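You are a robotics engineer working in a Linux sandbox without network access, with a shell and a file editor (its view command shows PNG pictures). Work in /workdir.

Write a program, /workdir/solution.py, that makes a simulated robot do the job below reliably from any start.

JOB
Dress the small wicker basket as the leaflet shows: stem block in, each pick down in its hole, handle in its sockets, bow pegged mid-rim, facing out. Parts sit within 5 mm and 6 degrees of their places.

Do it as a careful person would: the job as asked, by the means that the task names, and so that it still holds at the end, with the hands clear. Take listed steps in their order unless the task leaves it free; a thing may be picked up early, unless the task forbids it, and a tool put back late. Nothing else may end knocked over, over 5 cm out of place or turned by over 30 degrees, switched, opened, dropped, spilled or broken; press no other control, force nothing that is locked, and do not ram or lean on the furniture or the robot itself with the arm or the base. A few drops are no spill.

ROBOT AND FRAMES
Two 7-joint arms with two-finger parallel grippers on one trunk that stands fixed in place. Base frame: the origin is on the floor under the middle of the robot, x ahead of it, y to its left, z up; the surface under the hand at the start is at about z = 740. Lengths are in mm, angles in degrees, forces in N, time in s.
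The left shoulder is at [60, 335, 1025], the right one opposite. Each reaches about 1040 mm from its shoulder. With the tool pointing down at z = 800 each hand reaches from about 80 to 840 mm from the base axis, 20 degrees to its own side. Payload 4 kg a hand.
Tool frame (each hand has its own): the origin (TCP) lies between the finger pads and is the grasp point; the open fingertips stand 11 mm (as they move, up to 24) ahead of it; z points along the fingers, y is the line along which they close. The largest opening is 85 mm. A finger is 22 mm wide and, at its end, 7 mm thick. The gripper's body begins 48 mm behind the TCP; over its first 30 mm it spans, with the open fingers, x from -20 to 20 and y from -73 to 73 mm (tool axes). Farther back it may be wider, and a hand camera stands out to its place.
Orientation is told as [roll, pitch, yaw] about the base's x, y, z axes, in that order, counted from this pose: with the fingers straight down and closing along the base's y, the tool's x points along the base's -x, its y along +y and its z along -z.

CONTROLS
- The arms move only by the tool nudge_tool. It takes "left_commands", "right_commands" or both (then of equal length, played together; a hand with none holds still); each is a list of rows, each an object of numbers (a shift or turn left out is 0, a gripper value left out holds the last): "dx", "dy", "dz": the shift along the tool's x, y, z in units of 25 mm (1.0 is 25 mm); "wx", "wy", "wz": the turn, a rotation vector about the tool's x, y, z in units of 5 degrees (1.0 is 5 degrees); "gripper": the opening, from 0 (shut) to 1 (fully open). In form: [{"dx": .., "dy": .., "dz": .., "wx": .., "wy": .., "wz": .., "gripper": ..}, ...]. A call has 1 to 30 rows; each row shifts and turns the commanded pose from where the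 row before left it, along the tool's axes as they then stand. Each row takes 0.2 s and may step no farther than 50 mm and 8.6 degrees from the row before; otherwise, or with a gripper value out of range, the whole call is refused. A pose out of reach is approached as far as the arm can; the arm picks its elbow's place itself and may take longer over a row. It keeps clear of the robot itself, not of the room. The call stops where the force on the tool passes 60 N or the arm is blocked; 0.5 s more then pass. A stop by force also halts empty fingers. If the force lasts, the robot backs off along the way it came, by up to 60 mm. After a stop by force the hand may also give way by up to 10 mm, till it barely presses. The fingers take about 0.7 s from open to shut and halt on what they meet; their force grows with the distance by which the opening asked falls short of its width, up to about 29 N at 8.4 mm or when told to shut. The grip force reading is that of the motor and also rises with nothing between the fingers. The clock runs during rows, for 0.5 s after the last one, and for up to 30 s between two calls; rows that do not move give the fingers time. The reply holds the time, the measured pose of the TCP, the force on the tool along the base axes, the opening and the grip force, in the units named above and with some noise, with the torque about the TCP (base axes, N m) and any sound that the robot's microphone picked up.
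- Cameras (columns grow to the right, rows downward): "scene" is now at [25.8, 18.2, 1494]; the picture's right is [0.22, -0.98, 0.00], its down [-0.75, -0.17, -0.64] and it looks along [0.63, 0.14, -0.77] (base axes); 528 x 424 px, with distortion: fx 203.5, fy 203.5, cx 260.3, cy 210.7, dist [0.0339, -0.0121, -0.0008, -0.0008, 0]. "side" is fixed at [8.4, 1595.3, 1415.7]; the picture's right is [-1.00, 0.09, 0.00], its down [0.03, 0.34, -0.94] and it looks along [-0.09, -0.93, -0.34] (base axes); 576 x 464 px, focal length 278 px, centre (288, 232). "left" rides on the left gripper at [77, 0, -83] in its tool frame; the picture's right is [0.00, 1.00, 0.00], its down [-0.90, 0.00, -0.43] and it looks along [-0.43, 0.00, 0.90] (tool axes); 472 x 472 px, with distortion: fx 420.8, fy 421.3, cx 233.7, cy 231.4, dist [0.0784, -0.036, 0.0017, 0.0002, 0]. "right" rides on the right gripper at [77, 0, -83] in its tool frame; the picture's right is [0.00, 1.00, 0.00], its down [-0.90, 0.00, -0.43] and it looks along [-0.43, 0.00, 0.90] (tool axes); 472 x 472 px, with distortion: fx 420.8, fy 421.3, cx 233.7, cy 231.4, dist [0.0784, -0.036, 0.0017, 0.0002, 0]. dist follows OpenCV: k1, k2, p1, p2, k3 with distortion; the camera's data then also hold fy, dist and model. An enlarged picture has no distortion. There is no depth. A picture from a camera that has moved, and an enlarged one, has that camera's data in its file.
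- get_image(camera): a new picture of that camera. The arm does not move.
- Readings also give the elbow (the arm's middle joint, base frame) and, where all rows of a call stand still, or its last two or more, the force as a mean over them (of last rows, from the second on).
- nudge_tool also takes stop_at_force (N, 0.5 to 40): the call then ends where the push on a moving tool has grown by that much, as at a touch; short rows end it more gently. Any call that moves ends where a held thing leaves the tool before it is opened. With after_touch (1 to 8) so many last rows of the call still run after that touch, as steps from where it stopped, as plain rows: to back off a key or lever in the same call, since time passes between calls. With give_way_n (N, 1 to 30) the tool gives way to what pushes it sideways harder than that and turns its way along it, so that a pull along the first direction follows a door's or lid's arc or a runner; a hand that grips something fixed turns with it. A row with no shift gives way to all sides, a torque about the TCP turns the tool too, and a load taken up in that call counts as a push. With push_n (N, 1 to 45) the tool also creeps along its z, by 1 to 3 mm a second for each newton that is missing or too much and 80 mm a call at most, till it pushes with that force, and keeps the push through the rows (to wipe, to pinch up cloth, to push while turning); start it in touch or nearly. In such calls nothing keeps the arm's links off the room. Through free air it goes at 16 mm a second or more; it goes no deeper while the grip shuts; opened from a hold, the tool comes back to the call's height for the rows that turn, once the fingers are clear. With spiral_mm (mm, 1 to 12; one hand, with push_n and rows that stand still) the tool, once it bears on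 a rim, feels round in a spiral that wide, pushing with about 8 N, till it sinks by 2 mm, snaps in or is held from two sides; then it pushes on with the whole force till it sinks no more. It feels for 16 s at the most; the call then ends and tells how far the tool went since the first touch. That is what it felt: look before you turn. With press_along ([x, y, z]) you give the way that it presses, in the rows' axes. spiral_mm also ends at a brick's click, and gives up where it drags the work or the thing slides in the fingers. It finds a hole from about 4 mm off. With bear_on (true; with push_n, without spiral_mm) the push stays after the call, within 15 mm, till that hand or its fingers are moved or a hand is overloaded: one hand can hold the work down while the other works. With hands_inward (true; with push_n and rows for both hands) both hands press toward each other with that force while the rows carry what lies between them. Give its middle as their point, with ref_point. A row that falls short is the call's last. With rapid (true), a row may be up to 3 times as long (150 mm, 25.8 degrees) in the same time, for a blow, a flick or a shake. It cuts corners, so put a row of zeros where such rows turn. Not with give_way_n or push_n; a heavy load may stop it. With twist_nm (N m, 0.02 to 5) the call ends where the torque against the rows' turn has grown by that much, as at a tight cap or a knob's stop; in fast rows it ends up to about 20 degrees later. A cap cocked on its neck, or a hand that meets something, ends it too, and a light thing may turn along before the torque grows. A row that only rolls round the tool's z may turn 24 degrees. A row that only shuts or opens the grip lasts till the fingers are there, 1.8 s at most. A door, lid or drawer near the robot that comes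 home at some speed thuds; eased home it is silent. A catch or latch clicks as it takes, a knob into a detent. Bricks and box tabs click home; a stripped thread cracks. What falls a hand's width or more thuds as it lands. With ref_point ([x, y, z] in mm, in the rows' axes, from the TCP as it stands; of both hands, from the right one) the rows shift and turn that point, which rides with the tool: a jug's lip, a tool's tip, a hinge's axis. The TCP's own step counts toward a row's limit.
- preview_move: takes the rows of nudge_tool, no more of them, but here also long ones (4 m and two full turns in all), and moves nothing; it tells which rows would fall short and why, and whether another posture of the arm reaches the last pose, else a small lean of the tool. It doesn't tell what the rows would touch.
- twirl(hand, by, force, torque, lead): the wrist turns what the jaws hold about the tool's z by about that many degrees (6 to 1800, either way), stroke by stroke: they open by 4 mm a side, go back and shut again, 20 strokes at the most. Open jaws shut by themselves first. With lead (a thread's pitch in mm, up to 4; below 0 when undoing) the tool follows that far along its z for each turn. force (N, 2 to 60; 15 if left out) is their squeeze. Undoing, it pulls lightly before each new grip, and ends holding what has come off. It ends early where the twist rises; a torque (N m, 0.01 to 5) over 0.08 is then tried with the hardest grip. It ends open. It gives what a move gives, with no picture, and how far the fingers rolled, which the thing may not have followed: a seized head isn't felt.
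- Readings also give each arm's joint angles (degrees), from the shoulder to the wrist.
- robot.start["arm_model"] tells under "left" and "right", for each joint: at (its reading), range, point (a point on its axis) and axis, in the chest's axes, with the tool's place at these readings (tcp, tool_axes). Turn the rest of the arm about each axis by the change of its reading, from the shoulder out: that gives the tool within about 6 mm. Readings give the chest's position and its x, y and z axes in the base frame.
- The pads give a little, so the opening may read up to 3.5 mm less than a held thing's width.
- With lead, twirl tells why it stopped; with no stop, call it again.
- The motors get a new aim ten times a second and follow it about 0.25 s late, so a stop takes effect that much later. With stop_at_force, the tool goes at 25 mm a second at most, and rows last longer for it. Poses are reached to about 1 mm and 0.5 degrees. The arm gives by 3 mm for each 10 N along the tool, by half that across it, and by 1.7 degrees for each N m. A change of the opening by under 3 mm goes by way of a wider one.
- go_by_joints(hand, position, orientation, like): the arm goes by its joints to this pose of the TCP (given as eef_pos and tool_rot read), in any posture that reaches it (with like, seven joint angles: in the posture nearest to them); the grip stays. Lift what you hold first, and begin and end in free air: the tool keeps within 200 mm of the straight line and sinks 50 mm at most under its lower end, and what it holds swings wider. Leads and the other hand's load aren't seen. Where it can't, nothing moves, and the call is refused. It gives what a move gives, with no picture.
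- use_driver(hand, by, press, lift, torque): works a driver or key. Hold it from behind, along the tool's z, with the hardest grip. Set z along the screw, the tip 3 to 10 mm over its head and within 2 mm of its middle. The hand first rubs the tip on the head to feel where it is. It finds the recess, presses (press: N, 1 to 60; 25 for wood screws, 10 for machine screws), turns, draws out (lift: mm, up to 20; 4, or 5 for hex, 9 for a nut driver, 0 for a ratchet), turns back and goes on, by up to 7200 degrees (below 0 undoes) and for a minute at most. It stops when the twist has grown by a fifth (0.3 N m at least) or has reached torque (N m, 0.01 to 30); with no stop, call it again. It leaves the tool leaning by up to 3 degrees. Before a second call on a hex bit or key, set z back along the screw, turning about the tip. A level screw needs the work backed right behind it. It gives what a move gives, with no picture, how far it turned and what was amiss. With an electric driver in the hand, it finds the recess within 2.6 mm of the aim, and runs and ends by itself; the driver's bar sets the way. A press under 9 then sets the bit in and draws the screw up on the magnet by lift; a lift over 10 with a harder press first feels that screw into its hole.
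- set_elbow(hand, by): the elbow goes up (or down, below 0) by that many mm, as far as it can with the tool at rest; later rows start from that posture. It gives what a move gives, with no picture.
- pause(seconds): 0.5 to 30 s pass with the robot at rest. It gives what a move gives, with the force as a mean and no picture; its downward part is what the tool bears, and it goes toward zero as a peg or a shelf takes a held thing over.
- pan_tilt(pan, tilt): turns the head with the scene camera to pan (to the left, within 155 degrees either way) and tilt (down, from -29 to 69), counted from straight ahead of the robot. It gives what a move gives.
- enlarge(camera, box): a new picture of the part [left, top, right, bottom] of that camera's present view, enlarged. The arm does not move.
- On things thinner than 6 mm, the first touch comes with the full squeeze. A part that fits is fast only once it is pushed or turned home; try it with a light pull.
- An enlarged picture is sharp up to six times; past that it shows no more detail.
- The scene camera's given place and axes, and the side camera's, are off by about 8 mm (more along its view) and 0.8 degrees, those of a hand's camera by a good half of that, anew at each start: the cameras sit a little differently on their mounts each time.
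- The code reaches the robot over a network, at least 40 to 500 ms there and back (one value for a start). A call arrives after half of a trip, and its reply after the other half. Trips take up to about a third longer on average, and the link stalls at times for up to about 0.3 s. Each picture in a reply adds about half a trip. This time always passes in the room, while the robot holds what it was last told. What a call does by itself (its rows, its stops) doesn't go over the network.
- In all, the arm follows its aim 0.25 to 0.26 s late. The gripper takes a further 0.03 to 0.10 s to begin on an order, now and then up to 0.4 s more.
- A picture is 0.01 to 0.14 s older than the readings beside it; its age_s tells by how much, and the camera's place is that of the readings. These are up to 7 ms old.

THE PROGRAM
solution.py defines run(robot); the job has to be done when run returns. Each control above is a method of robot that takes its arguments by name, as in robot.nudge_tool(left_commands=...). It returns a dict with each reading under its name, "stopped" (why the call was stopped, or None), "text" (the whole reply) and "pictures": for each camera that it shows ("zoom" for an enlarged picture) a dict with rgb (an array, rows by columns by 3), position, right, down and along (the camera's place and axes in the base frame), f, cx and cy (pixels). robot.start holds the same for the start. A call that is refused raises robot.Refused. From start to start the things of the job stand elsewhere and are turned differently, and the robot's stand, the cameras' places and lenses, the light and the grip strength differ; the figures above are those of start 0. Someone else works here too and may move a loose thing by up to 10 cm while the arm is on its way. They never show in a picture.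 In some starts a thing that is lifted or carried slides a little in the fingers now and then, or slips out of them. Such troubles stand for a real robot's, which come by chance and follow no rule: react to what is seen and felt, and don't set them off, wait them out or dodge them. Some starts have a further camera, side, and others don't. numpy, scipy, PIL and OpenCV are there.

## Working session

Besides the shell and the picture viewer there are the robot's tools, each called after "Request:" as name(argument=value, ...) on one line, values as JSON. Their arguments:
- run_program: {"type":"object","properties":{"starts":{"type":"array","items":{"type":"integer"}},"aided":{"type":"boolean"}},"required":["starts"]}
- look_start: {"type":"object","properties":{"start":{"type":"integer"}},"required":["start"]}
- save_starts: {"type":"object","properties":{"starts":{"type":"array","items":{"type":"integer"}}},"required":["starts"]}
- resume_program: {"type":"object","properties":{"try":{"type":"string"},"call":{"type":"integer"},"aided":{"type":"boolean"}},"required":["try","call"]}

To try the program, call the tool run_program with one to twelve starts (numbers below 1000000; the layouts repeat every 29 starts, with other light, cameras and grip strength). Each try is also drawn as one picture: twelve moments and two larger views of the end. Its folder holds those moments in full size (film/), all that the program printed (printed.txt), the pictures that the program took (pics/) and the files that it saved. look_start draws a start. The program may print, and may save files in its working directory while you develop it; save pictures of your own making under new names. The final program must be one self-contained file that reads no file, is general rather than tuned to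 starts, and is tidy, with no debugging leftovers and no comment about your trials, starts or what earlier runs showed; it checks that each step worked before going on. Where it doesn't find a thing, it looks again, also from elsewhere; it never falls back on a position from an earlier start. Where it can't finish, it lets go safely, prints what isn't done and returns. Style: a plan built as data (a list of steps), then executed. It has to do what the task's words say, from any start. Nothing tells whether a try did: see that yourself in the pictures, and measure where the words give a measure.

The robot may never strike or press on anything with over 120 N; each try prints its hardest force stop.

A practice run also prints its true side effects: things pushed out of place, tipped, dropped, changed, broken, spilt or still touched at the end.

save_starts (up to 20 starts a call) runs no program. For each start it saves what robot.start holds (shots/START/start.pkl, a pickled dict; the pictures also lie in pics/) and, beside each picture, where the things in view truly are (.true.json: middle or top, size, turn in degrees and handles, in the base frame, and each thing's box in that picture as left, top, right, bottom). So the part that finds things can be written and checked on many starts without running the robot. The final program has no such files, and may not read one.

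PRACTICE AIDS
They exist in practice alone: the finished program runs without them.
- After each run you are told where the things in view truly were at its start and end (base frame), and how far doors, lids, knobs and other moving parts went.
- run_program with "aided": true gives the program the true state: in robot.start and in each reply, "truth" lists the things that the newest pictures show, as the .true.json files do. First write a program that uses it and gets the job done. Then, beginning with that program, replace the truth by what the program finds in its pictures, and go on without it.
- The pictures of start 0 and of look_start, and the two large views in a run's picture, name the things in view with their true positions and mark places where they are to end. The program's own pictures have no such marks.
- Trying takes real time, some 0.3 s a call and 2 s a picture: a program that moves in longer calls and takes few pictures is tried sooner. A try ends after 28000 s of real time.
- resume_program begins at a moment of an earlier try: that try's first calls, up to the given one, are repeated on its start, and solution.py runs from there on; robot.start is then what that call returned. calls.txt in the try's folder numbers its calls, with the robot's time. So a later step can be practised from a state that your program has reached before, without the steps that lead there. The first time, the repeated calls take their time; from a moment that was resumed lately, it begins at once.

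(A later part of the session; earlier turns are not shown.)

```bash
cd /workdir && cat src/a_base.py src/b_robot.py src/c_parts.py
```

```text
"""Dress the small wicker basket: stem block, twelve picks, handle and bow.

Lengths are in mm and angles in degrees. A pose is a 4 x 4 matrix in the base frame.
"""
import copy
import itertools
from contextlib import suppress
from dataclasses import dataclass
from functools import cache, cached_property

import cv2
import numpy as np
from scipy import ndimage
from scipy.optimize import least_squares
from scipy.spatial import KDTree
from scipy.spatial.distance import cdist
from scipy.spatial.transform import Rotation


def note(*words):
    pass


class Trouble(Exception):
    """A step did not work."""


class OutOfReach(Trouble):
    """A hand cannot get to a pose."""


# ---------------------------------------------------------------- geometry

UP = np.array([0.0, 0.0, 1.0])
TOOL_DOWN = np.diag([-1.0, 1.0, -1.0])


def norm(vectors):
    return np.linalg.norm(vectors, axis=-1)


def unit(vector):
    return np.asarray(vector, float) / np.linalg.norm(vector)


def wrap(angle, period=360):
    return (angle + period / 2) % period - period / 2


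def heading(vector):
    return np.degrees(np.arctan2(vector[1], vector[0]))


def level(angle):
    """The level unit vector with this heading."""
    return np.array([np.cos(np.radians(angle)), np.sin(np.radians(angle)), 0.0])


def spin(vector):
    return Rotation.from_rotvec(vector, degrees=True).as_matrix()


def spin_of(matrix):
    return Rotation.from_matrix(matrix).as_rotvec(degrees=True)


def pose_of(place, axes=np.eye(3)):
    pose = np.eye(4)
    pose[:3, :3], pose[:3, 3] = axes, place
    return pose


def standing(x, y, z, yaw):
    """The pose of an upright thing."""
    return pose_of([x, y, z], spin(UP * yaw))


def yaw_of(pose):
    return heading(pose[:3, 0])


def inverse(pose):
    return np.linalg.inv(pose)


def placed(pose, points):
    return np.asarray(points, float) @ pose[:3, :3].T + pose[:3, 3]


def shifted(pose, shift):
    return pose_of(pose[:3, 3] + shift, pose[:3, :3])


def turned(point, turn):
    """The pose that turns about a point by a rotation vector."""
    return pose_of(point - spin(turn) @ point, spin(turn))


def turn_between(first, second):
    return spin_of(first[:3, :3].T @ second[:3, :3])


def tilt_of(pose):
    return np.degrees(np.arccos(np.clip(pose[2, 2], -1, 1)))


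def between(first, second, share):
    return pose_of(first[:3, 3] * (1 - share) + second[:3, 3] * share,
                   first[:3, :3] @ spin(turn_between(first, second) * share))


def leaning(toward, tilt):
    """Tool axes: fingers down but swung toward a heading, the hand's camera on that side."""
    swing = Rotation.from_euler("ZY", [toward, -tilt], degrees=True)
    return swing.as_matrix() @ np.diag([1.0, -1.0, -1.0])


def grid(first, second):
    """All pairs of two ranges, as an array of rows by columns by 2."""
    return np.stack(np.meshgrid(first, second, indexing="ij"), -1)


def at_height(points, z):
    points = np.asarray(points, float)
    return np.concatenate([points[..., :2], np.full(points.shape[:-1] + (1,), z, float)], -1)


# ---------------------------------------------------------------- pictures

class View:
    """A picture with its camera; `mount` corrects the camera's given place and axes."""

    def __init__(self, picture, mount=np.zeros(6)):
        self.picture = picture
        self.rgb = np.ascontiguousarray(picture["rgb"][..., :3])
        given = np.array([picture[key] for key in ("right", "down", "along")], float).T
        left, _, right = np.linalg.svd(given)
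        given = left @ right
        self.place = np.asarray(picture["position"], float) + given @ mount[:3]
        self.axes = given @ spin(mount[3:])
        self.focal = np.array([picture["f"], picture.get("fy", picture["f"])], float)
        self.middle = np.array([picture["cx"], picture["cy"]], float)
        self.size = np.array(self.rgb.shape[1::-1])
        self.lens = picture.get("dist")

    @cached_property
    def cast(self):
        """The warmth of the coolest stretch of the picture, which is the table's paint."""
        coarse = self.rgb[::6, ::6].reshape(-1, 3) + 4.0
        coarse = coarse[coarse.max(1) >= np.percentile(coarse.max(1), 30)]
        return np.percentile(np.log(coarse[:, 0] / coarse[:, 2]), 10)

    def within(self, pose):
        """The same view, with its camera told in the frame of this pose."""
        view = copy.copy(self)
        view.place, view.axes = placed(inverse(pose), self.place), pose[:3, :3].T @ self.axes
        return view

    def project(self, points):
        local = (np.asarray(points, float) - self.place) @ self.axes
        depth = np.maximum(local[..., 2], 1.0)
        x, y = local[..., 0] / depth, local[..., 1] / depth
        if self.lens is not None:
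            k1, k2, p1, p2, k3 = self.lens
            rr = np.minimum(x * x + y * y, 3.0)
            gain = 1 + rr * (k1 + rr * (k2 + rr * k3))
            x, y = (x * gain + 2 * p1 * x * y + p2 * (rr + 2 * x * x),
                    y * gain + 2 * p2 * x * y + p1 * (rr + 2 * y * y))
        return np.stack([x, y], -1) * self.focal + self.middle

    def shows(self, points, border=3):
        pixels = self.project(points)
        return np.all((pixels > border) & (pixels < self.size - 1 - border), -1)

    def colours(self, points):
        """The colours seen at an array of points."""
        pixels = self.project(points)
        image = self.rgb.astype(np.float32)
        return np.stack([ndimage.map_coordinates(image[..., channel], [pixels[..., 1], pixels[..., 0]],
                                                 order=1, mode="nearest")
                         for channel in range(3)], -1)

    def tones_of(self, colours):
        """Warmth (0 on the table's paint, 0.8 on wood), greenness and lightness."""
        red, green, blue = np.moveaxis(np.log(colours + 4), -1, 0)
        return np.stack([red - blue - self.cast, green - (red + blue) / 2, (red + green + blue) / 3], -1)

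    def tones(self, points):
        return self.tones_of(self.colours(points))

    def wood(self, points):
        """From 0 where the table or something grey is seen to 1 where wood or wicker is."""
        return np.clip((self.tones(points)[..., 0] - 0.3) / 0.35, 0, 1)


# ---------------------------------------------------------------- the robot

UPPER_ARM, FOREARM, HAND_LENGTH = 421.0, 314.0, 310.0
FULL_OPENING = 85.0
CAMERA_PLACE = np.array([77.0, 0.0, -83.0])
CAMERA_ALONG = np.array([-0.4292, 0.0, 0.9032])
CAMERA_DOWN_TILT = 25
EASY_POSTURE = [0, 10, 0, 80, 0, 90, 0]


class Rig:
    """The robot, its newest readings and what is known of its cameras' mounts."""

    def __init__(self, robot):
        self.robot = robot
        self.reading = dict(robot.start)
        self.scene_frame = robot.start["pictures"]["scene"]
        self.arms = [Arm(self, "left", 1), Arm(self, "right", -1)]

    def call(self, control, **arguments):
        try:
            reply = getattr(self.robot, control)(**arguments)
        except self.robot.Refused as refusal:
            raise Trouble(f"{control} was refused: {refusal}") from refusal
        self.reading.update(reply)
        return reply

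    def picture(self, camera, box=None):
        if box is None:
            return self.call("get_image", camera=camera)["pictures"][camera]
        return self.call("enlarge", camera=camera, box=box)["pictures"]["zoom"]

    def scene_view(self, points, mount=np.zeros(6)):
        """The head camera's picture, enlarged round these points."""
        whole = View(self.scene_frame, mount)
        pixels = whole.project(np.reshape(points, (-1, 3)))
        low, high = pixels.min(0), pixels.max(0)
        half = whole.size * np.clip(np.max((high - low + 4) / whole.size), 1 / 6, 1) / 2
        middle = np.clip((low + high) / 2, half, whole.size - half)
        box = [int(round(edge)) for edge in (*(middle - half), *(middle + half))]
        return View(self.picture("scene", box), mount)


class Arm:
    def __init__(self, rig, name, side):
        self.rig, self.name, self.side = rig, name, side
        self.shoulder = np.array([60.0, 335.0 * side, 1025.0])
        self.rest = pose_of([340, 500 * side, 1150], leaning(0, 10))
        self.mount = np.zeros(6)
        self.scene_mount = np.zeros(6)
        self.aim = self.pose
        self.unreached = []
        self.opening = FULL_OPENING
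        self.held = None
        self.hold = None
        self.held_width = 0.0

    def read(self, key):
        return np.array(self.rig.reading[f"{self.name}_{key}"], float)

    @property
    def pose(self):
        turn = Rotation.from_euler("xyz", self.read("tool_rot"), degrees=True)
        return pose_of(self.read("eef_pos"), turn.as_matrix() @ TOOL_DOWN)

    @property
    def width(self):
        return float(self.read("gripper_width"))

    @property
    def twisted(self):
        """Whether the shoulder or the wrist has flipped, so that the joints are near their stops."""
        angles = self.read("joint angles")
        return np.abs(angles[[0, 2, 4]]).max() > (130 if self.held else 85) or angles[5] < 0

    def wrist_and_elbow(self, pose):
        """Their places from the shoulder for a pose, with the elbow at its highest."""
        wrist = pose[:3, 3] - HAND_LENGTH * pose[:3, 2] - self.shoulder
        along, distance = unit(wrist), np.clip(norm(wrist), 250, 730)
        foot = (UPPER_ARM ** 2 - FOREARM ** 2 + distance ** 2) / (2 * distance)
        return wrist, along * foot + unit(UP - along * along[2]) * np.sqrt(UPPER_ARM ** 2 - foot ** 2)

    def reach(self, pose):
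        """How far inside the arm's easy range a pose lies, roughly in mm."""
        for other in self.unreached:
            if norm(other[:3, 3] - pose[:3, 3]) < 25 and norm(turn_between(other, pose)) < 12:
                return -30
        wrist, elbow = self.wrist_and_elbow(pose)
        forearm = unit(wrist - elbow) @ pose[:3, :3]
        bend, roll = np.degrees(np.arccos(forearm[2])), abs(heading(forearm))
        return min(720 - norm(wrist), norm(wrist) - 290, 5 * (112 - bend), 5 * (bend - 20), 3 * (160 - roll))

    def lift_elbow(self):
        sag = self.shoulder + self.wrist_and_elbow(self.pose)[1] - self.read("elbow")
        if norm(sag) > 60 and sag[2] > 5:
            with suppress(Trouble):
                self.rig.call("set_elbow", hand=self.name, by=float(sag[2]) + 5)
                self.aim = self.pose

    def rows(self, path, step, turn):
        rows, last = [], self.aim
        for pose in path:
            shift, swing = pose[:3, 3] - last[:3, 3], turn_between(last, pose)
            count = int(np.ceil(max(norm(shift) / step, norm(swing[:2]) / turn, norm(swing) / 8.4, 1)))
            for index in range(count):
                axes = last[:3, :3] @ spin(swing * index / count)
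                values = np.r_[shift @ axes / 25, swing / 5] / count
                rows.append(dict(zip(("dx", "dy", "dz", "wx", "wy", "wz"), np.round(values, 4).tolist())))
            last = pose
        return rows

    def send(self, rows, **options):
        """Plays rows and tells why they were stopped, if they were."""
        for first in range(0, len(rows), 30):
            stop = self.rig.call("nudge_tool", **{f"{self.name}_commands": rows[first:first + 30]},
                                 **options)["stopped"]
            if stop:
                self.aim = self.pose
                self.check_hold(stop)
                return stop
        return None

    def check_hold(self, stop=None):
        if self.held and ("left the" in (stop or "") or self.width < min(0.4 * self.held_width, 3.0)):
            thing, self.held = self.held, None
            thing.pose, thing.lost = self.pose @ self.hold, True
            note("SLIP", stop, self.width, self.pose[:3, 3], thing.pose[:3, 3])
            raise Trouble(f"the {thing.kind} left the fingers")

    def move(self, *path, step=45, turn=8):
        """Moves through free air."""
        stop = self.send(self.rows(path, step, turn))
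        if stop:
            raise Trouble(f"the {self.name} hand did not arrive: {stop}")
        self.aim = path[-1]
        self.check_hold()
        if norm(self.pose[:3, 3] - self.aim[:3, 3]) > 15 or norm(turn_between(self.pose, self.aim)) > 8:
            self.unreached += [] if self.twisted else [self.aim]
            self.aim = self.pose
            raise OutOfReach(f"the {self.name} hand fell short")

    def wait(self, rows=1):
        self.send([{"dx": 0.0}] * rows)

    def feel(self, goal, force, step=5):
        """Moves slowly toward a pose and tells whether a touch ended the move."""
        if self.send(self.rows([goal], step, 2), stop_at_force=force):
            return True
        self.aim = goal
        self.check_hold()
        return False

    def load(self):
        """The weight that the tool bears, in N."""
        self.wait(3)
        return -self.read("wrist_force")[2]

    def probe(self, sway):
        """Sways the hand to both sides; gives the torque (N m) with which its load is held from below."""
        middle, torques = self.aim, []
        for sign in (1, -1):
            self.move(shifted(middle, sway * sign))
            torques.append(self.read("moment") @ np.cross(UP, unit(sway)))
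        self.move(middle)
        note("probe", np.array(torques) * 100)
        return abs(torques[0] - torques[1])

    def joints_to(self, pose, posture):
        angles = Rotation.from_matrix(pose[:3, :3] @ TOOL_DOWN).as_euler("xyz", degrees=True)
        stop = self.rig.call("go_by_joints", hand=self.name, position=pose[:3, 3].tolist(),
                             orientation=angles.tolist(), like=list(posture))["stopped"]
        self.aim = self.pose if stop else pose
        self.check_hold(stop)
        if stop:
            raise Trouble(f"the {self.name} hand did not arrive: {stop}")

    def settle(self, pose, points=np.zeros(3), tolerance=0.6):
        """Takes up a near pose exactly, judged by points that ride with the tool."""
        aim = pose
        for _ in range(3):
            self.joints_to(aim, self.read("joint angles").tolist())
            errors = np.atleast_2d(placed(pose, points) - placed(self.pose, points))
            if norm(errors[:, :2]).max() < tolerance:
                return
            aim = shifted(aim, 0.6 * errors.mean(0))

    def grip(self, opening):
        self.opening = float(np.clip(opening, 0, FULL_OPENING))
        self.send([{"gripper": self.opening / FULL_OPENING}])
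        return self.width

    def view(self):
        self.wait()
        return View(self.rig.picture(self.name), self.mount)


def viewing(point, distance, axes):
    """The tool pose at which the hand's camera looks at a point."""
    return pose_of(point - axes @ (CAMERA_PLACE + CAMERA_ALONG * distance), axes)


# ---------------------------------------------------------------- the kit
# A thing's frame has its origin at the middle of its foot; x points from front to back.
# The bow's origin is the top of its peg's slot.

TABLE = 740.0
BLOCK = np.array([56.0, 252.0, 45.0])
RACK = np.array([190.0, 116.0, 40.0])
HOLDER = np.array([312.0, 36.0, 34.0])
STAND = np.array([60.0, 90.0, 12.0])
RIM_TOP, RIM_RADIUS, RIM_STRAIGHT = 110.0, 56.0, 98.0
HANDLE_TOP, HANDLE_SPAN = 195.0, 141.0
KNOB = 24.0
STEM = 6.0
LENGTHS = {"berry": 155, "cotton": 149, "star": 166, "eucalyptus": 171, "willow": 205}

RACK_FEET = np.array([(x, y, 10.0) for x in (-75, 0, 75) for y in (-38, 38)])
HANDLE_IN_HOLDER = pose_of([0, 0, 8.0])
BOW_ON_STAND = pose_of([0, 0, 111.0])

# The leaflet: the block's back row and its front row, each from left to right.
BLOCK_HOLES = np.array([(18, 94.5 - 42 * index, 45) for index in range(6)]
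                       + [(-18, 115.5 - 42 * index, 45) for index in range(6)])
LEAFLET = ["eucalyptus", "willow", "willow", "willow", "willow", "eucalyptus",
           "berry", "cotton", "star", "star", "cotton", "berry"]
HOLE_DEPTH, SOCKET_DEPTH = 35.0, 33.0
BLOCK_SEAT = pose_of([0, 0, 6.0])
HANDLE_SEATS = [standing(0, 0, 105 - SOCKET_DEPTH, yaw) for yaw in (-90, 90)]
BOW_SEAT = pose_of([-RIM_RADIUS, 0, RIM_TOP])


def rectangle(size, grow=0.0, pitch=4.0):
    """Points along the outline of a box's top, and the outward directions there."""
    points, normals = [], []
    for axis, sign in itertools.product((0, 1), (-1, 1)):
        normal, along = np.eye(3)[axis] * sign, np.eye(3)[1 - axis]
        reach = size[1 - axis] / 2 + grow - pitch
        for offset in np.linspace(-reach, reach, int(2 * reach / pitch) + 1):
            points.append(normal * (size[axis] / 2 + grow) + along * offset + UP * size[2])
            normals.append(normal)
    return np.array(points), np.array(normals)


def oval(radius, z, pitch=4.0):
    """Points along the basket's rim at this radius, and the outward directions there."""
    points, normals = [], []
    for sign in (-1, 1):
        for y in np.arange(-RIM_STRAIGHT, RIM_STRAIGHT, pitch):
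            points.append([sign * radius, sign * y, z])
            normals.append([sign, 0, 0])
        for angle in np.arange(0, 180, np.degrees(pitch / radius)):
            points.append(sign * (level(angle) * radius + [0, RIM_STRAIGHT, 0]) + UP * z)
            normals.append(sign * level(angle))
    return np.array(points), np.array(normals, float)


def filled(size, pitch=4.0):
    """Points all over a box's top."""
    spans = [np.linspace(-side / 2 + pitch / 2, side / 2 - pitch / 2, int(side / pitch)) for side in size[:2]]
    return at_height(grid(*spans).reshape(-1, 2), size[2])


def balls(points, radius):
    """Rows of (x, y, z, radius)."""
    points = np.reshape(points, (-1, 3))
    return np.c_[points, np.full(len(points), radius, float)]


def box_balls(size, radius=10):
    return np.vstack([balls(at_height(filled(size, 1.6 * radius), z), radius)
                      for z in np.arange(size[2] - radius, 0, -2 * radius)])


def head_balls(kind, *parts):
    return np.array([(0, y, LENGTHS[kind] - depth, radius) for y, depth, radius in parts], float)


def handle_line():
    """Points along the handle, from one peg's tip to the other's."""
    arch = [(HANDLE_SPAN * np.cos(angle), 0, 50 + (HANDLE_TOP - 50) * np.sin(angle) ** 0.8)
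            for angle in np.linspace(0, np.pi, 47)[1:-1]]
    leg = np.array([(HANDLE_SPAN, 0, z) for z in range(6, 62, 9)])
    return np.vstack([leg, arch, leg[::-1] * [-1, 1, 1]])


HEADS = {
    "willow": head_balls("willow", (0, 12, 9), (0, 28, 19), (0, 44, 20), (0, 60, 20), (0, 78, 16)),
    "eucalyptus": head_balls("eucalyptus", (0, 16, 16), (0, 33, 18.5), (0, 52, 18)),
    "berry": head_balls("berry", (0, 17, 16.5), (0, 25, 15)),
    "cotton": head_balls("cotton", (0, 16.5, 16.5)),
    "star": head_balls("star", (0, 4, 4), (0, 11, 6), (0, 20, 7), (-8, 17, 6), (8, 17, 6),
                       (-15, 15, 4), (15, 15, 4), (-9, 31, 5), (9, 31, 5)),
}
SHAPES = {
    "block": box_balls(BLOCK), "rack": box_balls(RACK), "holder": box_balls(HOLDER),
    "stand": np.vstack([box_balls(STAND, 8),
                        balls([(0, y, z) for y in range(-24, 25, 12) for z in range(21, 106, 12)], 7)]),
    "basket": np.vstack([balls(oval(RIM_RADIUS, RIM_TOP - 6, 6)[0], 6)]
                        + [balls(oval(RIM_RADIUS - 8 + z / 16, z, 11)[0], 6) for z in (88, 70, 52, 34, 14)]),
    "handle": balls(handle_line(), 7),
    "bow": np.vstack([balls([UP * KNOB], 9), balls([(x, 0, z) for x in (-8, 8) for z in range(-45, 10, 9)], 6),
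                      balls([(-16, y, z) for y in range(-32, 33, 16) for z in (-20, -38, -56, -74)], 9)]),
    **{kind: np.vstack([balls([UP * z for z in range(4, LENGTHS[kind] - 25, 8)], 3.5), head])
       for kind, head in HEADS.items()},
}


@dataclass(eq=False)
class Thing:
    """`home` is where it stood in the kit; `lost` says that it has to be looked for."""
    kind: str
    pose: np.ndarray
    home: np.ndarray
    support: "Thing" = None
    lost: bool = False

    @property
    def at_home(self):
        return np.allclose(self.pose, self.home)

    def balls(self, pose=None):
        shape = SHAPES[self.kind]
        return np.c_[placed(self.pose if pose is None else pose, shape[:, :3]), shape[:, 3]]


def lying(kind, toward):
    """The axes of a pick that lies on the table with its tip toward a heading."""
    rise = 0 if kind == "star" else np.degrees(14 / (LENGTHS[kind] - 25))
    return spin(UP * toward) @ spin([0, rise - 90, 0])
```

```bash
cd /workdir && cat src/d_vision.py src/d_vision2.py
```

```text
# ---------------------------------------------------------------- finding things

WORK_AREA = ((220, 880), (-520, 720))
HEAD_TONES = {"berry": (1.25, -0.44), "cotton": (0.3, 0.02), "star": (1.35, 0.29),
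              "eucalyptus": (0.0, 0.2), "willow": (0.92, 0.53), None: (0.82, 0.08)}
OUTLINES = {"basket": oval(61.5, RIM_TOP - 6), "block": rectangle(BLOCK), "rack": rectangle(RACK),
            "holder": rectangle(HOLDER), "stand": rectangle(STAND)}


def box_marks(size):
    """Marks of a wooden box: (heights at which wood is looked for, points, weight)."""
    heights = (3, size[2])
    return [(heights, filled(size), 1), (heights, rectangle(size, 10)[0], -1)]


def ring(radius, angles):
    return np.array([level(angle) * radius for angle in angles])


MARKS = {
    "block": box_marks(BLOCK),
    "rack": box_marks(RACK),
    "holder": box_marks(HOLDER),
    "basket": [((104,), oval(RIM_RADIUS, 0)[0], 0.7), ((104, 30), oval(RIM_RADIUS - 22, 0)[0], 0.3),
               ((104, 5), oval(RIM_RADIUS + 18, 0)[0], -1)],
    "stand": [((STAND[2],), filled(STAND), 0.5), ((3, STAND[2]), rectangle(STAND, 10)[0], -0.5),
              ((135,), ring(4, range(0, 360, 60)), 0.5), ((135,), ring(20, range(-80, 81, 20)), -0.5)],
}


def best_places(layers, cells, yaws, count, allowed):
    """The best (x, y, yaw) for layers of (map over the cells, points, weight)."""
    pitch = cells[1, 0, 0] - cells[0, 0, 0]
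    scores = np.zeros((len(yaws),) + cells.shape[:2], np.float32)
    for score, yaw in zip(scores, yaws):
        for image, points, weight in layers:
            offsets = np.rint((points @ spin(UP * yaw).T)[:, :2] / pitch).astype(int)
            half = np.abs(offsets).max(0)
            kernel = np.zeros(2 * half + 1, np.float32)
            np.add.at(kernel, tuple((offsets + half).T), weight / len(points))
            score += cv2.filter2D(image.astype(np.float32), -1, kernel, borderType=cv2.BORDER_REPLICATE)
    best, places = np.where(allowed, scores.max(0), -9), []
    for _ in range(count):
        index = np.unravel_index(best.argmax(), best.shape)
        places.append((*cells[index], yaws[scores[:, index[0], index[1]].argmax()]))
        best[norm(cells - cells[index]) < 90] = -9
    return places


def candidates(views, kind, count, area=WORK_AREA, taken=()):
    """Rough poses of a thing on the table, away from the places that are taken, the best first."""
    cells = grid(np.arange(*area[0], 4.0), np.arange(*area[1], 4.0))
    yaws = np.arange(-36, 37, 6.0) if kind == "stand" else np.arange(-90, 90, 3.0)
    allowed = np.all([norm(cells - place[:2]) > 55 for place in taken], 0)

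    def wood_at(z):
        points = at_height(cells, TABLE + z)
        seen = np.array([view.shows(points) for view in views])
        return ((seen * [view.wood(points) for view in views]).sum(0) + 0.005) / (seen.sum(0) + 0.01)

    layers = [(np.min([wood_at(z) for z in heights], 0), points, weight)
              for heights, points, weight in MARKS[kind]]
    return [standing(x, y, TABLE, yaw) for x, y, yaw in best_places(layers, cells, yaws, count, allowed)]


def fit_level(pose, misfit, scale):
    """The upright pose near the given one with the least misfit, and what misfit remains."""
    def posed(values):
        return standing(values[0], values[1], pose[2, 3], values[2])

    start = np.array([pose[0, 3], pose[1, 3], yaw_of(pose)])
    fit = least_squares(lambda values: np.r_[misfit(posed(values)).ravel(), (values - start) * 0.01],
                        start, loss="cauchy", f_scale=scale)
    return posed(fit.x), misfit(posed(fit.x))


def fit_outline(view, pose, outline):
    """Fits an outline to the edge of the wood; gives the pose and the share of it that fits."""
    points, normals = outline
    for reach in (14, 5, 3):
        offsets = np.arange(-reach - 3, reach + 3.1, 0.5)
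        lines = placed(pose, points[:, None] + normals[:, None] * offsets[:, None])
        colours = view.colours(lines)
        warmth = (colours[..., 0] - colours[..., 2] * np.exp(view.cast + 0.15)).clip(0)
        warmth /= np.percentile(warmth, 85) + 1
        fall = -ndimage.gaussian_filter1d(warmth, 2, axis=1, order=1)[:, 6:-6]
        peak = fall.argmax(1)
        near = np.abs(np.arange(fall.shape[1]) - peak[:, None]) <= 3
        weights = near * fall.clip(1e-6) ** 2
        edges = points + normals * ((weights @ offsets[6:-6]) / weights.sum(1))[:, None]
        found = (fall.max(1) > 0.04) & view.shows(lines[:, 0]) & view.shows(lines[:, -1])
        if found.sum() < 10:
            return pose, 0.0
        edges = placed(pose, edges[found])
        pose, misfit = fit_level(pose, lambda trial: np.sum(
            (placed(inverse(trial), edges) - points[found]) * normals[found], 1), reach / 4)
    return pose, float(np.sum(np.abs(misfit) < 1.5) / len(points))


def dark_spot(view, point, radius):
    """The middle of the round dark spot on wood that lies near this point, or None."""
    span = np.arange(-radius - 4, radius + 4.1, 0.25)
    offsets = at_height(grid(span, span), 0)
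    distance = norm(offsets)
    if not view.shows(point + offsets[[0, 0, -1, -1], [0, -1, 0, -1]]).all():
        return None
    for _ in range(4):
        red = view.colours(point + offsets)[..., 0] + 1
        around = red[(distance > radius + 2) & (distance < radius + 3.2)]
        light, floor = np.median(around), np.percentile(red[distance < radius + 1], 8)
        dark = np.clip(((light - red) / max(light - floor, 1) - 0.35) / 0.3, 0, 1) * (distance < radius + 2)
        if floor > 0.7 * light or dark.sum() < 10:
            return None
        point = point + np.tensordot(dark, offsets, 2) / dark.sum()
    size = np.sqrt(dark.sum() / np.pi) * 0.25
    clean = np.percentile(around, 8) > (light + floor) / 2
    return point if clean and 0.7 < size / radius < 1.35 else None


def block_holes(view, pose, reach, swing, among=range(12)):
    """The block's holes that are seen near a rough pose of it, by their numbers."""
    span = np.arange(-130 - reach, 130 + reach, 1.0)
    cells = grid(span + pose[0, 3], span + pose[1, 3])
    light = np.log(view.colours(at_height(cells, pose[2, 3] + BLOCK[2]))[..., 0] + 10)
    around = np.min([np.roll(light, np.rint(shift[:2]).astype(int), (0, 1))
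                     for shift in ring(7, range(0, 360, 45))], 0)
    spots = cv2.GaussianBlur(np.clip(around - light, 0, 0.6), (0, 0), 1.5)
    yaws = yaw_of(pose) + np.arange(-swing, swing + 0.1, 1.0)
    allowed = norm(cells - pose[:2, 3]) <= reach
    x, y, yaw = best_places([(spots, BLOCK_HOLES[list(among)], 1)], cells, yaws, 1, allowed)[0]
    pose = standing(x, y, pose[2, 3], yaw)
    holes = {index: dark_spot(view, placed(pose, BLOCK_HOLES[index]), 3.3) for index in among}
    return {index: hole for index, hole in holes.items() if hole is not None}


def fit_block(pose, holes, slack=2):
    """The block's pose from its holes, and how many of them agree with it."""
    if len(holes) < 2:
        return pose, 0
    model, seen = BLOCK_HOLES[list(holes)], np.array(list(holes.values()))
    pose = shifted(pose, at_height(np.median(seen - placed(pose, model), 0), 0))
    pose, misfit = fit_level(pose, lambda trial: (placed(trial, model) - seen)[:, :2], 1.5)
    return pose, int(np.sum(norm(misfit) < slack))


def fit_held_block(view, pose):
    """The pose of the block in the fingers, which may have tipped about its pinch; None if unseen."""
    found = []
    for tip in (0, -4, 4, -8, 8, -12, 12):
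        tipped = pose @ turned(UP * BLOCK[2], [tip, 0, 0])
        holes = block_holes(view.within(tipped), np.eye(4), 15, 2)
        found.append((fit_block(np.eye(4), holes, 1.5)[1], tipped, holes))
        if found[-1][0] >= max(6, len(holes)):
            break
    count, tipped, holes = max(found, key=lambda option: option[0])
    if count < 4:
        return None
    pixels, leeway = view.project(placed(tipped, list(holes.values()))), np.array([1, 10, 5, 8, 1, 1])

    def posed(values):
        return tipped @ pose_of(values[:3]) @ turned(UP * BLOCK[2], values[3:])

    fit = least_squares(lambda values: np.r_[
        (view.project(placed(posed(values), BLOCK_HOLES[list(holes)])) - pixels).ravel(), values / leeway],
        np.zeros(6), loss="soft_l1")
    return posed(fit.x)


def head_shares(view, pose):
    """For each kind of pick, how much it looks as if one stood at this pose."""
    patch = at_height(grid(np.arange(-4, 4.1), np.arange(-9, 9.1)).reshape(-1, 2), 0)
    tones = np.array(list(HEAD_TONES.values()))
    shares = {}
    for kind, length in LENGTHS.items():
        seen = view.tones(placed(pose, patch + UP * (length - 18)))[:, None, :2]
        shares[kind] = np.mean(norm((seen - tones) * [1, 2]).argmin(1) == list(HEAD_TONES).index(kind))
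    return shares


def find_rod(view, tip, axis, radius, length, reach):
    """A brown rod before the table, near its expected tip and axis: two points of it, or None."""
    sight = unit(view.place - tip)
    side = unit(np.cross(axis, sight))
    ups, across = np.arange(-reach - 10, length, 0.5), np.arange(-reach - 14, reach + 14, 0.25)
    colours = view.colours(tip + ups[:, None, None] * axis + across[:, None] * side)
    warmth = (colours[..., 0] - colours[..., 2] * np.exp(view.cast + 0.1)) / np.median(colours[..., 2])
    brown = np.clip(warmth / 0.25, 0, 1)
    core = ndimage.uniform_filter1d(brown, int(6 * radius) | 1, axis=1)
    flank = int(4 * (2 * radius + 3))
    ridge = core - np.maximum(np.roll(core, flank, 1), np.roll(core, -flank, 1))

    def along_line(image, offsets):
        columns = np.rint((offsets - across[0]) * 4).astype(int).clip(0, len(across) - 1)
        return image[np.arange(len(ups)), columns]

    ends = grid(np.arange(-reach, reach + 0.1), np.arange(-reach, reach + 0.1)).reshape(-1, 2)
    ends = ends[np.abs(ends[:, 0] - ends[:, 1]) <= 0.3 * length]
    lines = ends[:, :1] + (ends[:, 1:] - ends[:, :1]) * ups / length
    line = lines[along_line(ridge, lines)[:, ups > 0].mean(1).argmax()]
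    evidence = np.cumsum((along_line(ridge, line) - 0.3)[::-1])[::-1]
    if evidence.max() < 0.25 * length:
        return None
    rows = (along_line(ridge, line) > 0.4) & (ups > ups[evidence.argmax()] + 4)
    if rows.sum() < 16:
        return None
    for _ in range(2):
        weights = brown[rows] * (np.abs(across - line[rows, None]) < radius + 3.5) + 1e-9
        middles = weights @ across / weights.sum(1)
        good = np.abs(middles - line[rows]) <= max(0.4, np.percentile(np.abs(middles - line[rows]), 80))
        slope, offset = np.polyfit(ups[rows][good], middles[good], 1)
        line = offset + slope * ups
    strength = along_line(ndimage.uniform_filter1d(warmth, int(4 * radius) | 1, axis=1), line)
    first = np.flatnonzero(rows)[:16]
    evidence = np.cumsum((strength - 0.4 * np.median(strength[first]))[::-1])[::-1]
    end = ups[np.where(np.abs(ups - ups[first[0]] + 4) < 8, evidence, -np.inf).argmax()]
    end += 0.5 * radius * abs(sight @ axis) / np.sqrt(1 - (sight @ axis) ** 2)
    return [tip + axis * up + side * (offset + slope * up) for up in (end, length)]


def fit_hold(hold, pinch, sightings):
    """Refits a held thing's pose in the hand to sightings of its rods.

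    A sighting is (tool pose, camera place, the rod's tip in the thing's frame, the two points seen).
    Gives the pose and the worst misfit.
    """
    def posed(values):
        return hold @ pose_of(values[:3]) @ turned(pinch, values[3:6])

    def misfits(values):
        errors = []
        for tool, camera, tip, (low, high) in sightings:
            side = unit(np.cross(high - low, camera - low))
            up = unit(np.cross(camera - low, side))
            foot, top = placed(tool @ posed(values), [tip, tip + UP * norm(high - low)])
            errors += [(foot - low) @ side - values[6], ((foot - low) @ up - values[7]) / 2,
                       ((top - high) @ side - values[6]) * min(1, norm(high - low) / 80)]
        return np.array(errors)

    leeway = np.array([4, 4, 4, 8, 8, 8, 0.8, 1.5])
    fit = least_squares(lambda values: np.r_[misfits(values) / 0.3, values / leeway], np.zeros(8))
    return posed(fit.x), float(np.abs(misfits(fit.x)).max())


def fit_mount(block, sightings, leeway):
    """Fits a camera's mount and the block's pose to sightings (picture, holes' numbers, pixels)."""
    def posed(values):
        return standing(*(block[:3, 3] + values[6:9]), yaw_of(block) + values[9])

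    def misfits(values):
        return np.concatenate([View(picture, values[:6]).project(placed(posed(values), BLOCK_HOLES[numbers]))
                               - pixels for picture, numbers, pixels in sightings]).ravel()

    fit = least_squares(lambda values: np.r_[misfits(values), 0.3 * values / leeway], np.zeros(10),
                        x_scale=leeway, loss="soft_l1", f_scale=0.7)
    return fit.x[:6], posed(fit.x), float(np.std(misfits(fit.x)))


# ---------------------------------------------------------------- finding what has fallen

# Warmth and greenness, the latter counted from the picture's median.
SURFACE_TONES = {"willow": (0.92, 0.46), "eucalyptus": (0.1, 0.15), "star": (1.35, 0.22), "berry": (1.25, -0.5),
                 "cotton": (0.36, -0.02), "paint": (0.0, 0.0), "wood": (0.85, 0.02), "wicker": (1.25, -0.03)}


class Sight:
    """What a hand camera's view shows of a lost thing, between the things that are known."""

    def __init__(self, view, kind, known):
        self.view = view
        self.tones = view.tones_of(cv2.GaussianBlur(view.rgb.astype(np.float32), (0, 0), 0.8))
        self.tones[..., 1] -= np.median(self.tones[..., 1])
        if kind in LENGTHS:
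            off = {name: norm((self.tones[..., :2] - tone) * [1, 3]) for name, tone in SURFACE_TONES.items()}
            own = off.pop(kind)
            self.colour = np.clip(0.5 + (np.min(list(off.values()), 0) - own) / 0.12, 0, 1)
            light = self.tones[..., 2] - np.median(self.tones[..., 2])
            if kind == "cotton":
                self.colour *= np.clip((light + 0.65) / 0.3, 0, 1)
            self.head = cv2.GaussianBlur(self.colour * (self.tuft(light) if kind == "cotton" else 1), (0, 0), 3)

        self.depth = np.full(view.rgb.shape[:2], 9e3, np.float32)
        solids = np.vstack([thing.balls() for thing in known])
        self.cover(solids, 1.5, 1)
        for thing in known:
            if thing.kind == kind:
                self.cover(thing.balls()[-len(HEADS[kind]):], 7, 0)
        rows, columns = view.size[::-1]
        self.depth[int(0.65 * rows):, np.abs(np.arange(columns) / columns - 0.5) > 0.23] = 0

    def tuft(self, light):
        """1 where something small is lighter than what is round it, as cotton is and paper is not."""
        light = cv2.dilate(light, np.ones((5, 5), np.uint8))
        around = cv2.morphologyEx(light, cv2.MORPH_OPEN, np.ones((55, 55), np.uint8))
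        paper = cv2.blur(self.colour * (light > -0.1), (95, 95))
        return np.clip((light - around - 0.1) / 0.2, 0, 1) * np.clip((0.32 - paper) / 0.1, 0, 1)

    def cover(self, solids, grow, share):
        """Notes how far the view reaches where these balls are seen: by this share of their depth."""
        depths = (solids[:, :3] - self.view.place) @ self.view.axes[:, 2]
        radii = (solids[:, 3] + grow) * self.view.focal[0] / depths
        pixels = np.rint(self.view.project(solids[:, :3])).clip(-999, 1999).astype(int)
        for index in np.argsort(-depths)[:np.sum(depths > 50)]:
            cv2.circle(self.depth, pixels[index].tolist(), int(radii[index]), depths[index] * share, -1)

    def read(self, image, pixels):
        columns, rows = np.moveaxis(np.rint(pixels).clip(0, self.view.size - 1).astype(int), -1, 0)
        return image[rows, columns]

    def locate(self, points):
        """The points' pixels, their depths, and whether nothing known hides them."""
        pixels, depths = self.view.project(points), (points - self.view.place) @ self.view.axes[:, 2]
        inside = np.all((pixels > 2) & (pixels < self.view.size - 3), -1)
        return pixels, depths, inside & (depths > 50) & (depths < self.read(self.depth, pixels))

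    def heads(self, points):
        """The evidence, above or below 0, that a pick's head is at each point."""
        pixels, _, seen = self.locate(points)
        return seen * (self.read(self.head, pixels) - 0.45)

    def rods(self, points, radius):
        """The evidence that a brown rod runs through each of a line's points."""
        pixels, depths, seen = self.locate(points)
        aside = np.gradient(pixels, axis=-2)[..., ::-1] * [1, -1]
        aside *= ((radius + 3.5) * self.view.focal[0] / depths.clip(50) / (norm(aside) + 1e-6))[..., None]
        middle, left, right = (self.read(self.tones, pixels + aside * sign) for sign in (0, 1, -1))
        ridge = np.sqrt(np.sum((middle - left) * (middle - right) * [1, 4, 0.8], -1).clip(0))
        return seen * (np.tanh(ridge / 0.4) * np.clip((middle[..., 0] - 0.3) / 0.25, 0, 1) - 0.35)


def star_face():
    """Points all over the star's face."""
    arms = [level(angle)[[2, 1, 0]] * radius for angle in range(0, 360, 72) for radius in (7, 13)]
    return np.array(arms) + UP * (LENGTHS["star"] - 19)


# The points of a thing at which its head shows, and those along its rod, with the rod's radius.
HEAD_DEPTHS = {"willow": (8, 84), "eucalyptus": (8, 58), "berry": (8, 34), "cotton": (7, 27)}
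HEAD_MARKS = {"star": star_face(), **{kind: UP * (LENGTHS[kind] - np.linspace(*depths, 8))[:, None]
                                      for kind, depths in HEAD_DEPTHS.items()}}
ROD_MARKS = {"handle": (handle_line(), 7),
             **{kind: (UP * np.arange(2, marks[:, 2].min() - 12, 7)[:, None], STEM / 2)
                for kind, marks in HEAD_MARKS.items()}}


def at_poses(poses, points):
    return points @ poses[:, :3, :3].transpose(0, 2, 1) + poses[:, None, :3, 3]


def evidence(sights, kind, poses):
    """For each of many poses, how well the views show a thing there; 0 is no evidence."""
    line, radius = ROD_MARKS[kind]
    scores = [sight.rods(at_poses(poses, line), radius).mean(1) for sight in sights]
    if kind in HEAD_MARKS:
        scores += [sight.heads(at_poses(poses, HEAD_MARKS[kind])).mean(1) for sight in sights]
    return np.sum(scores, 0) / len(sights)


def is_at(sights, kind, pose):
    """Whether the views show a thing at this very pose."""
    if kind not in HEAD_MARKS:
        return evidence(sights, kind, pose[None])[0] > 0.15
    shares = []
    for sight in sights:
        pixels, _, seen = sight.locate(placed(pose, HEAD_MARKS[kind]))
        if seen.mean() > 0.5:
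            shares.append(sight.read(sight.colour, pixels)[seen].mean())
    note("is_at", np.array(shares) * 10)
    return len(shares) > 1 and np.mean(shares) > 0.7


def likeness(sights, kind, poses, obstacles):
    """The evidence for poses, less what tells against a thing's lying so: it would sink in or float."""
    shape = SHAPES[kind]
    points = at_poses(poses, shape[:, :3])
    distances, nearest = KDTree(obstacles[:, :3]).query(points, distance_upper_bound=70)
    gaps = np.minimum(distances - np.r_[obstacles[:, 3], 0][nearest], points[..., 2] - TABLE) - shape[:, 3]
    sunk = (-gaps - 0.5 * shape[:, 3]).clip(0).mean(1)
    lower = shape[:, 2] < 0.42 * shape[:, 2].max()
    afloat = (gaps[:, lower].min(1) - 2).clip(0, 50) + (gaps[:, ~lower].min(1) - 2).clip(0, 50)
    return evidence(sights, kind, poses) - 0.08 * sunk - 0.008 * afloat


def polish(sights, kind, pose, obstacles):
    """The pose nearby that the views bear out best, and its likeness."""
    random, middle = np.random.default_rng(0), SHAPES[kind][:, :3].mean(0)
    mean, spread = np.zeros(6), np.diag([4, 4, 6, 3, 3, 30 if kind == "star" else 3]) ** 2.0

    def posed(values):
        turns = spin(values[:, 3:])
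        changes = np.tile(np.eye(4), (len(values), 1, 1))
        changes[:, :3, :3], changes[:, :3, 3] = turns, values[:, :3] + middle - turns @ middle
        return pose @ changes

    for _ in range(10):
        values = random.multivariate_normal(mean, spread, 300)
        best = values[np.argsort(-likeness(sights, kind, posed(values), obstacles))[:30]]
        mean, spread = best.mean(0), 0.7 * np.cov(best.T) + 0.3 * spread
    return likeness(sights, kind, posed(mean[None]), obstacles)[0], posed(mean[None])[0]


def head_places(sights, middle, count):
    """The places round a point where the views agree best on a pick's head."""
    cells = np.stack(np.meshgrid(*(np.arange(-300, 301, 6) + middle[:2, None]), TABLE + np.arange(8, 225, 6)), -1)
    votes = ndimage.uniform_filter(np.sum([sight.heads(cells) for sight in sights], 0), 3)
    for _ in range(count):
        place = cells[np.unravel_index(votes.argmax(), votes.shape)]
        if votes.max() > 0.35:
            yield place
        votes[norm(cells - place) < 28] = 0


@cache
def all_directions(count=5000):
    """Axes whose z points evenly to all sides; x is as near to straight up as it can be."""
    rises = np.degrees(np.arcsin(np.linspace(-1, 1, count)))
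    return Rotation.from_euler("ZY", np.c_[np.arange(count) * 137.508, rises - 90], degrees=True).as_matrix()


def find_pick(sights, kind, middle, obstacles):
    """The likeness and the pose of a pick that may lie anyhow round a point."""
    found = [(0.0, None)]
    for place in head_places(sights, middle, 6):
        poses = np.tile(np.eye(4), (len(all_directions()), 1, 1))
        poses[:, :3, :3] = all_directions()
        poses[:, :3, 3] = place - all_directions() @ HEAD_MARKS[kind].mean(0)
        poses = poses[poses[:, 2, 3] > TABLE - 8]
        scores = likeness(sights, kind, poses, obstacles)
        for _ in range(2):
            pose = poses[scores.argmax()]
            found.append(polish(sights, kind, pose, obstacles))
            scores[poses[:, :3, 2] @ pose[:3, 2] > 0.97] = -1
    return max(found, key=lambda option: option[0])
```

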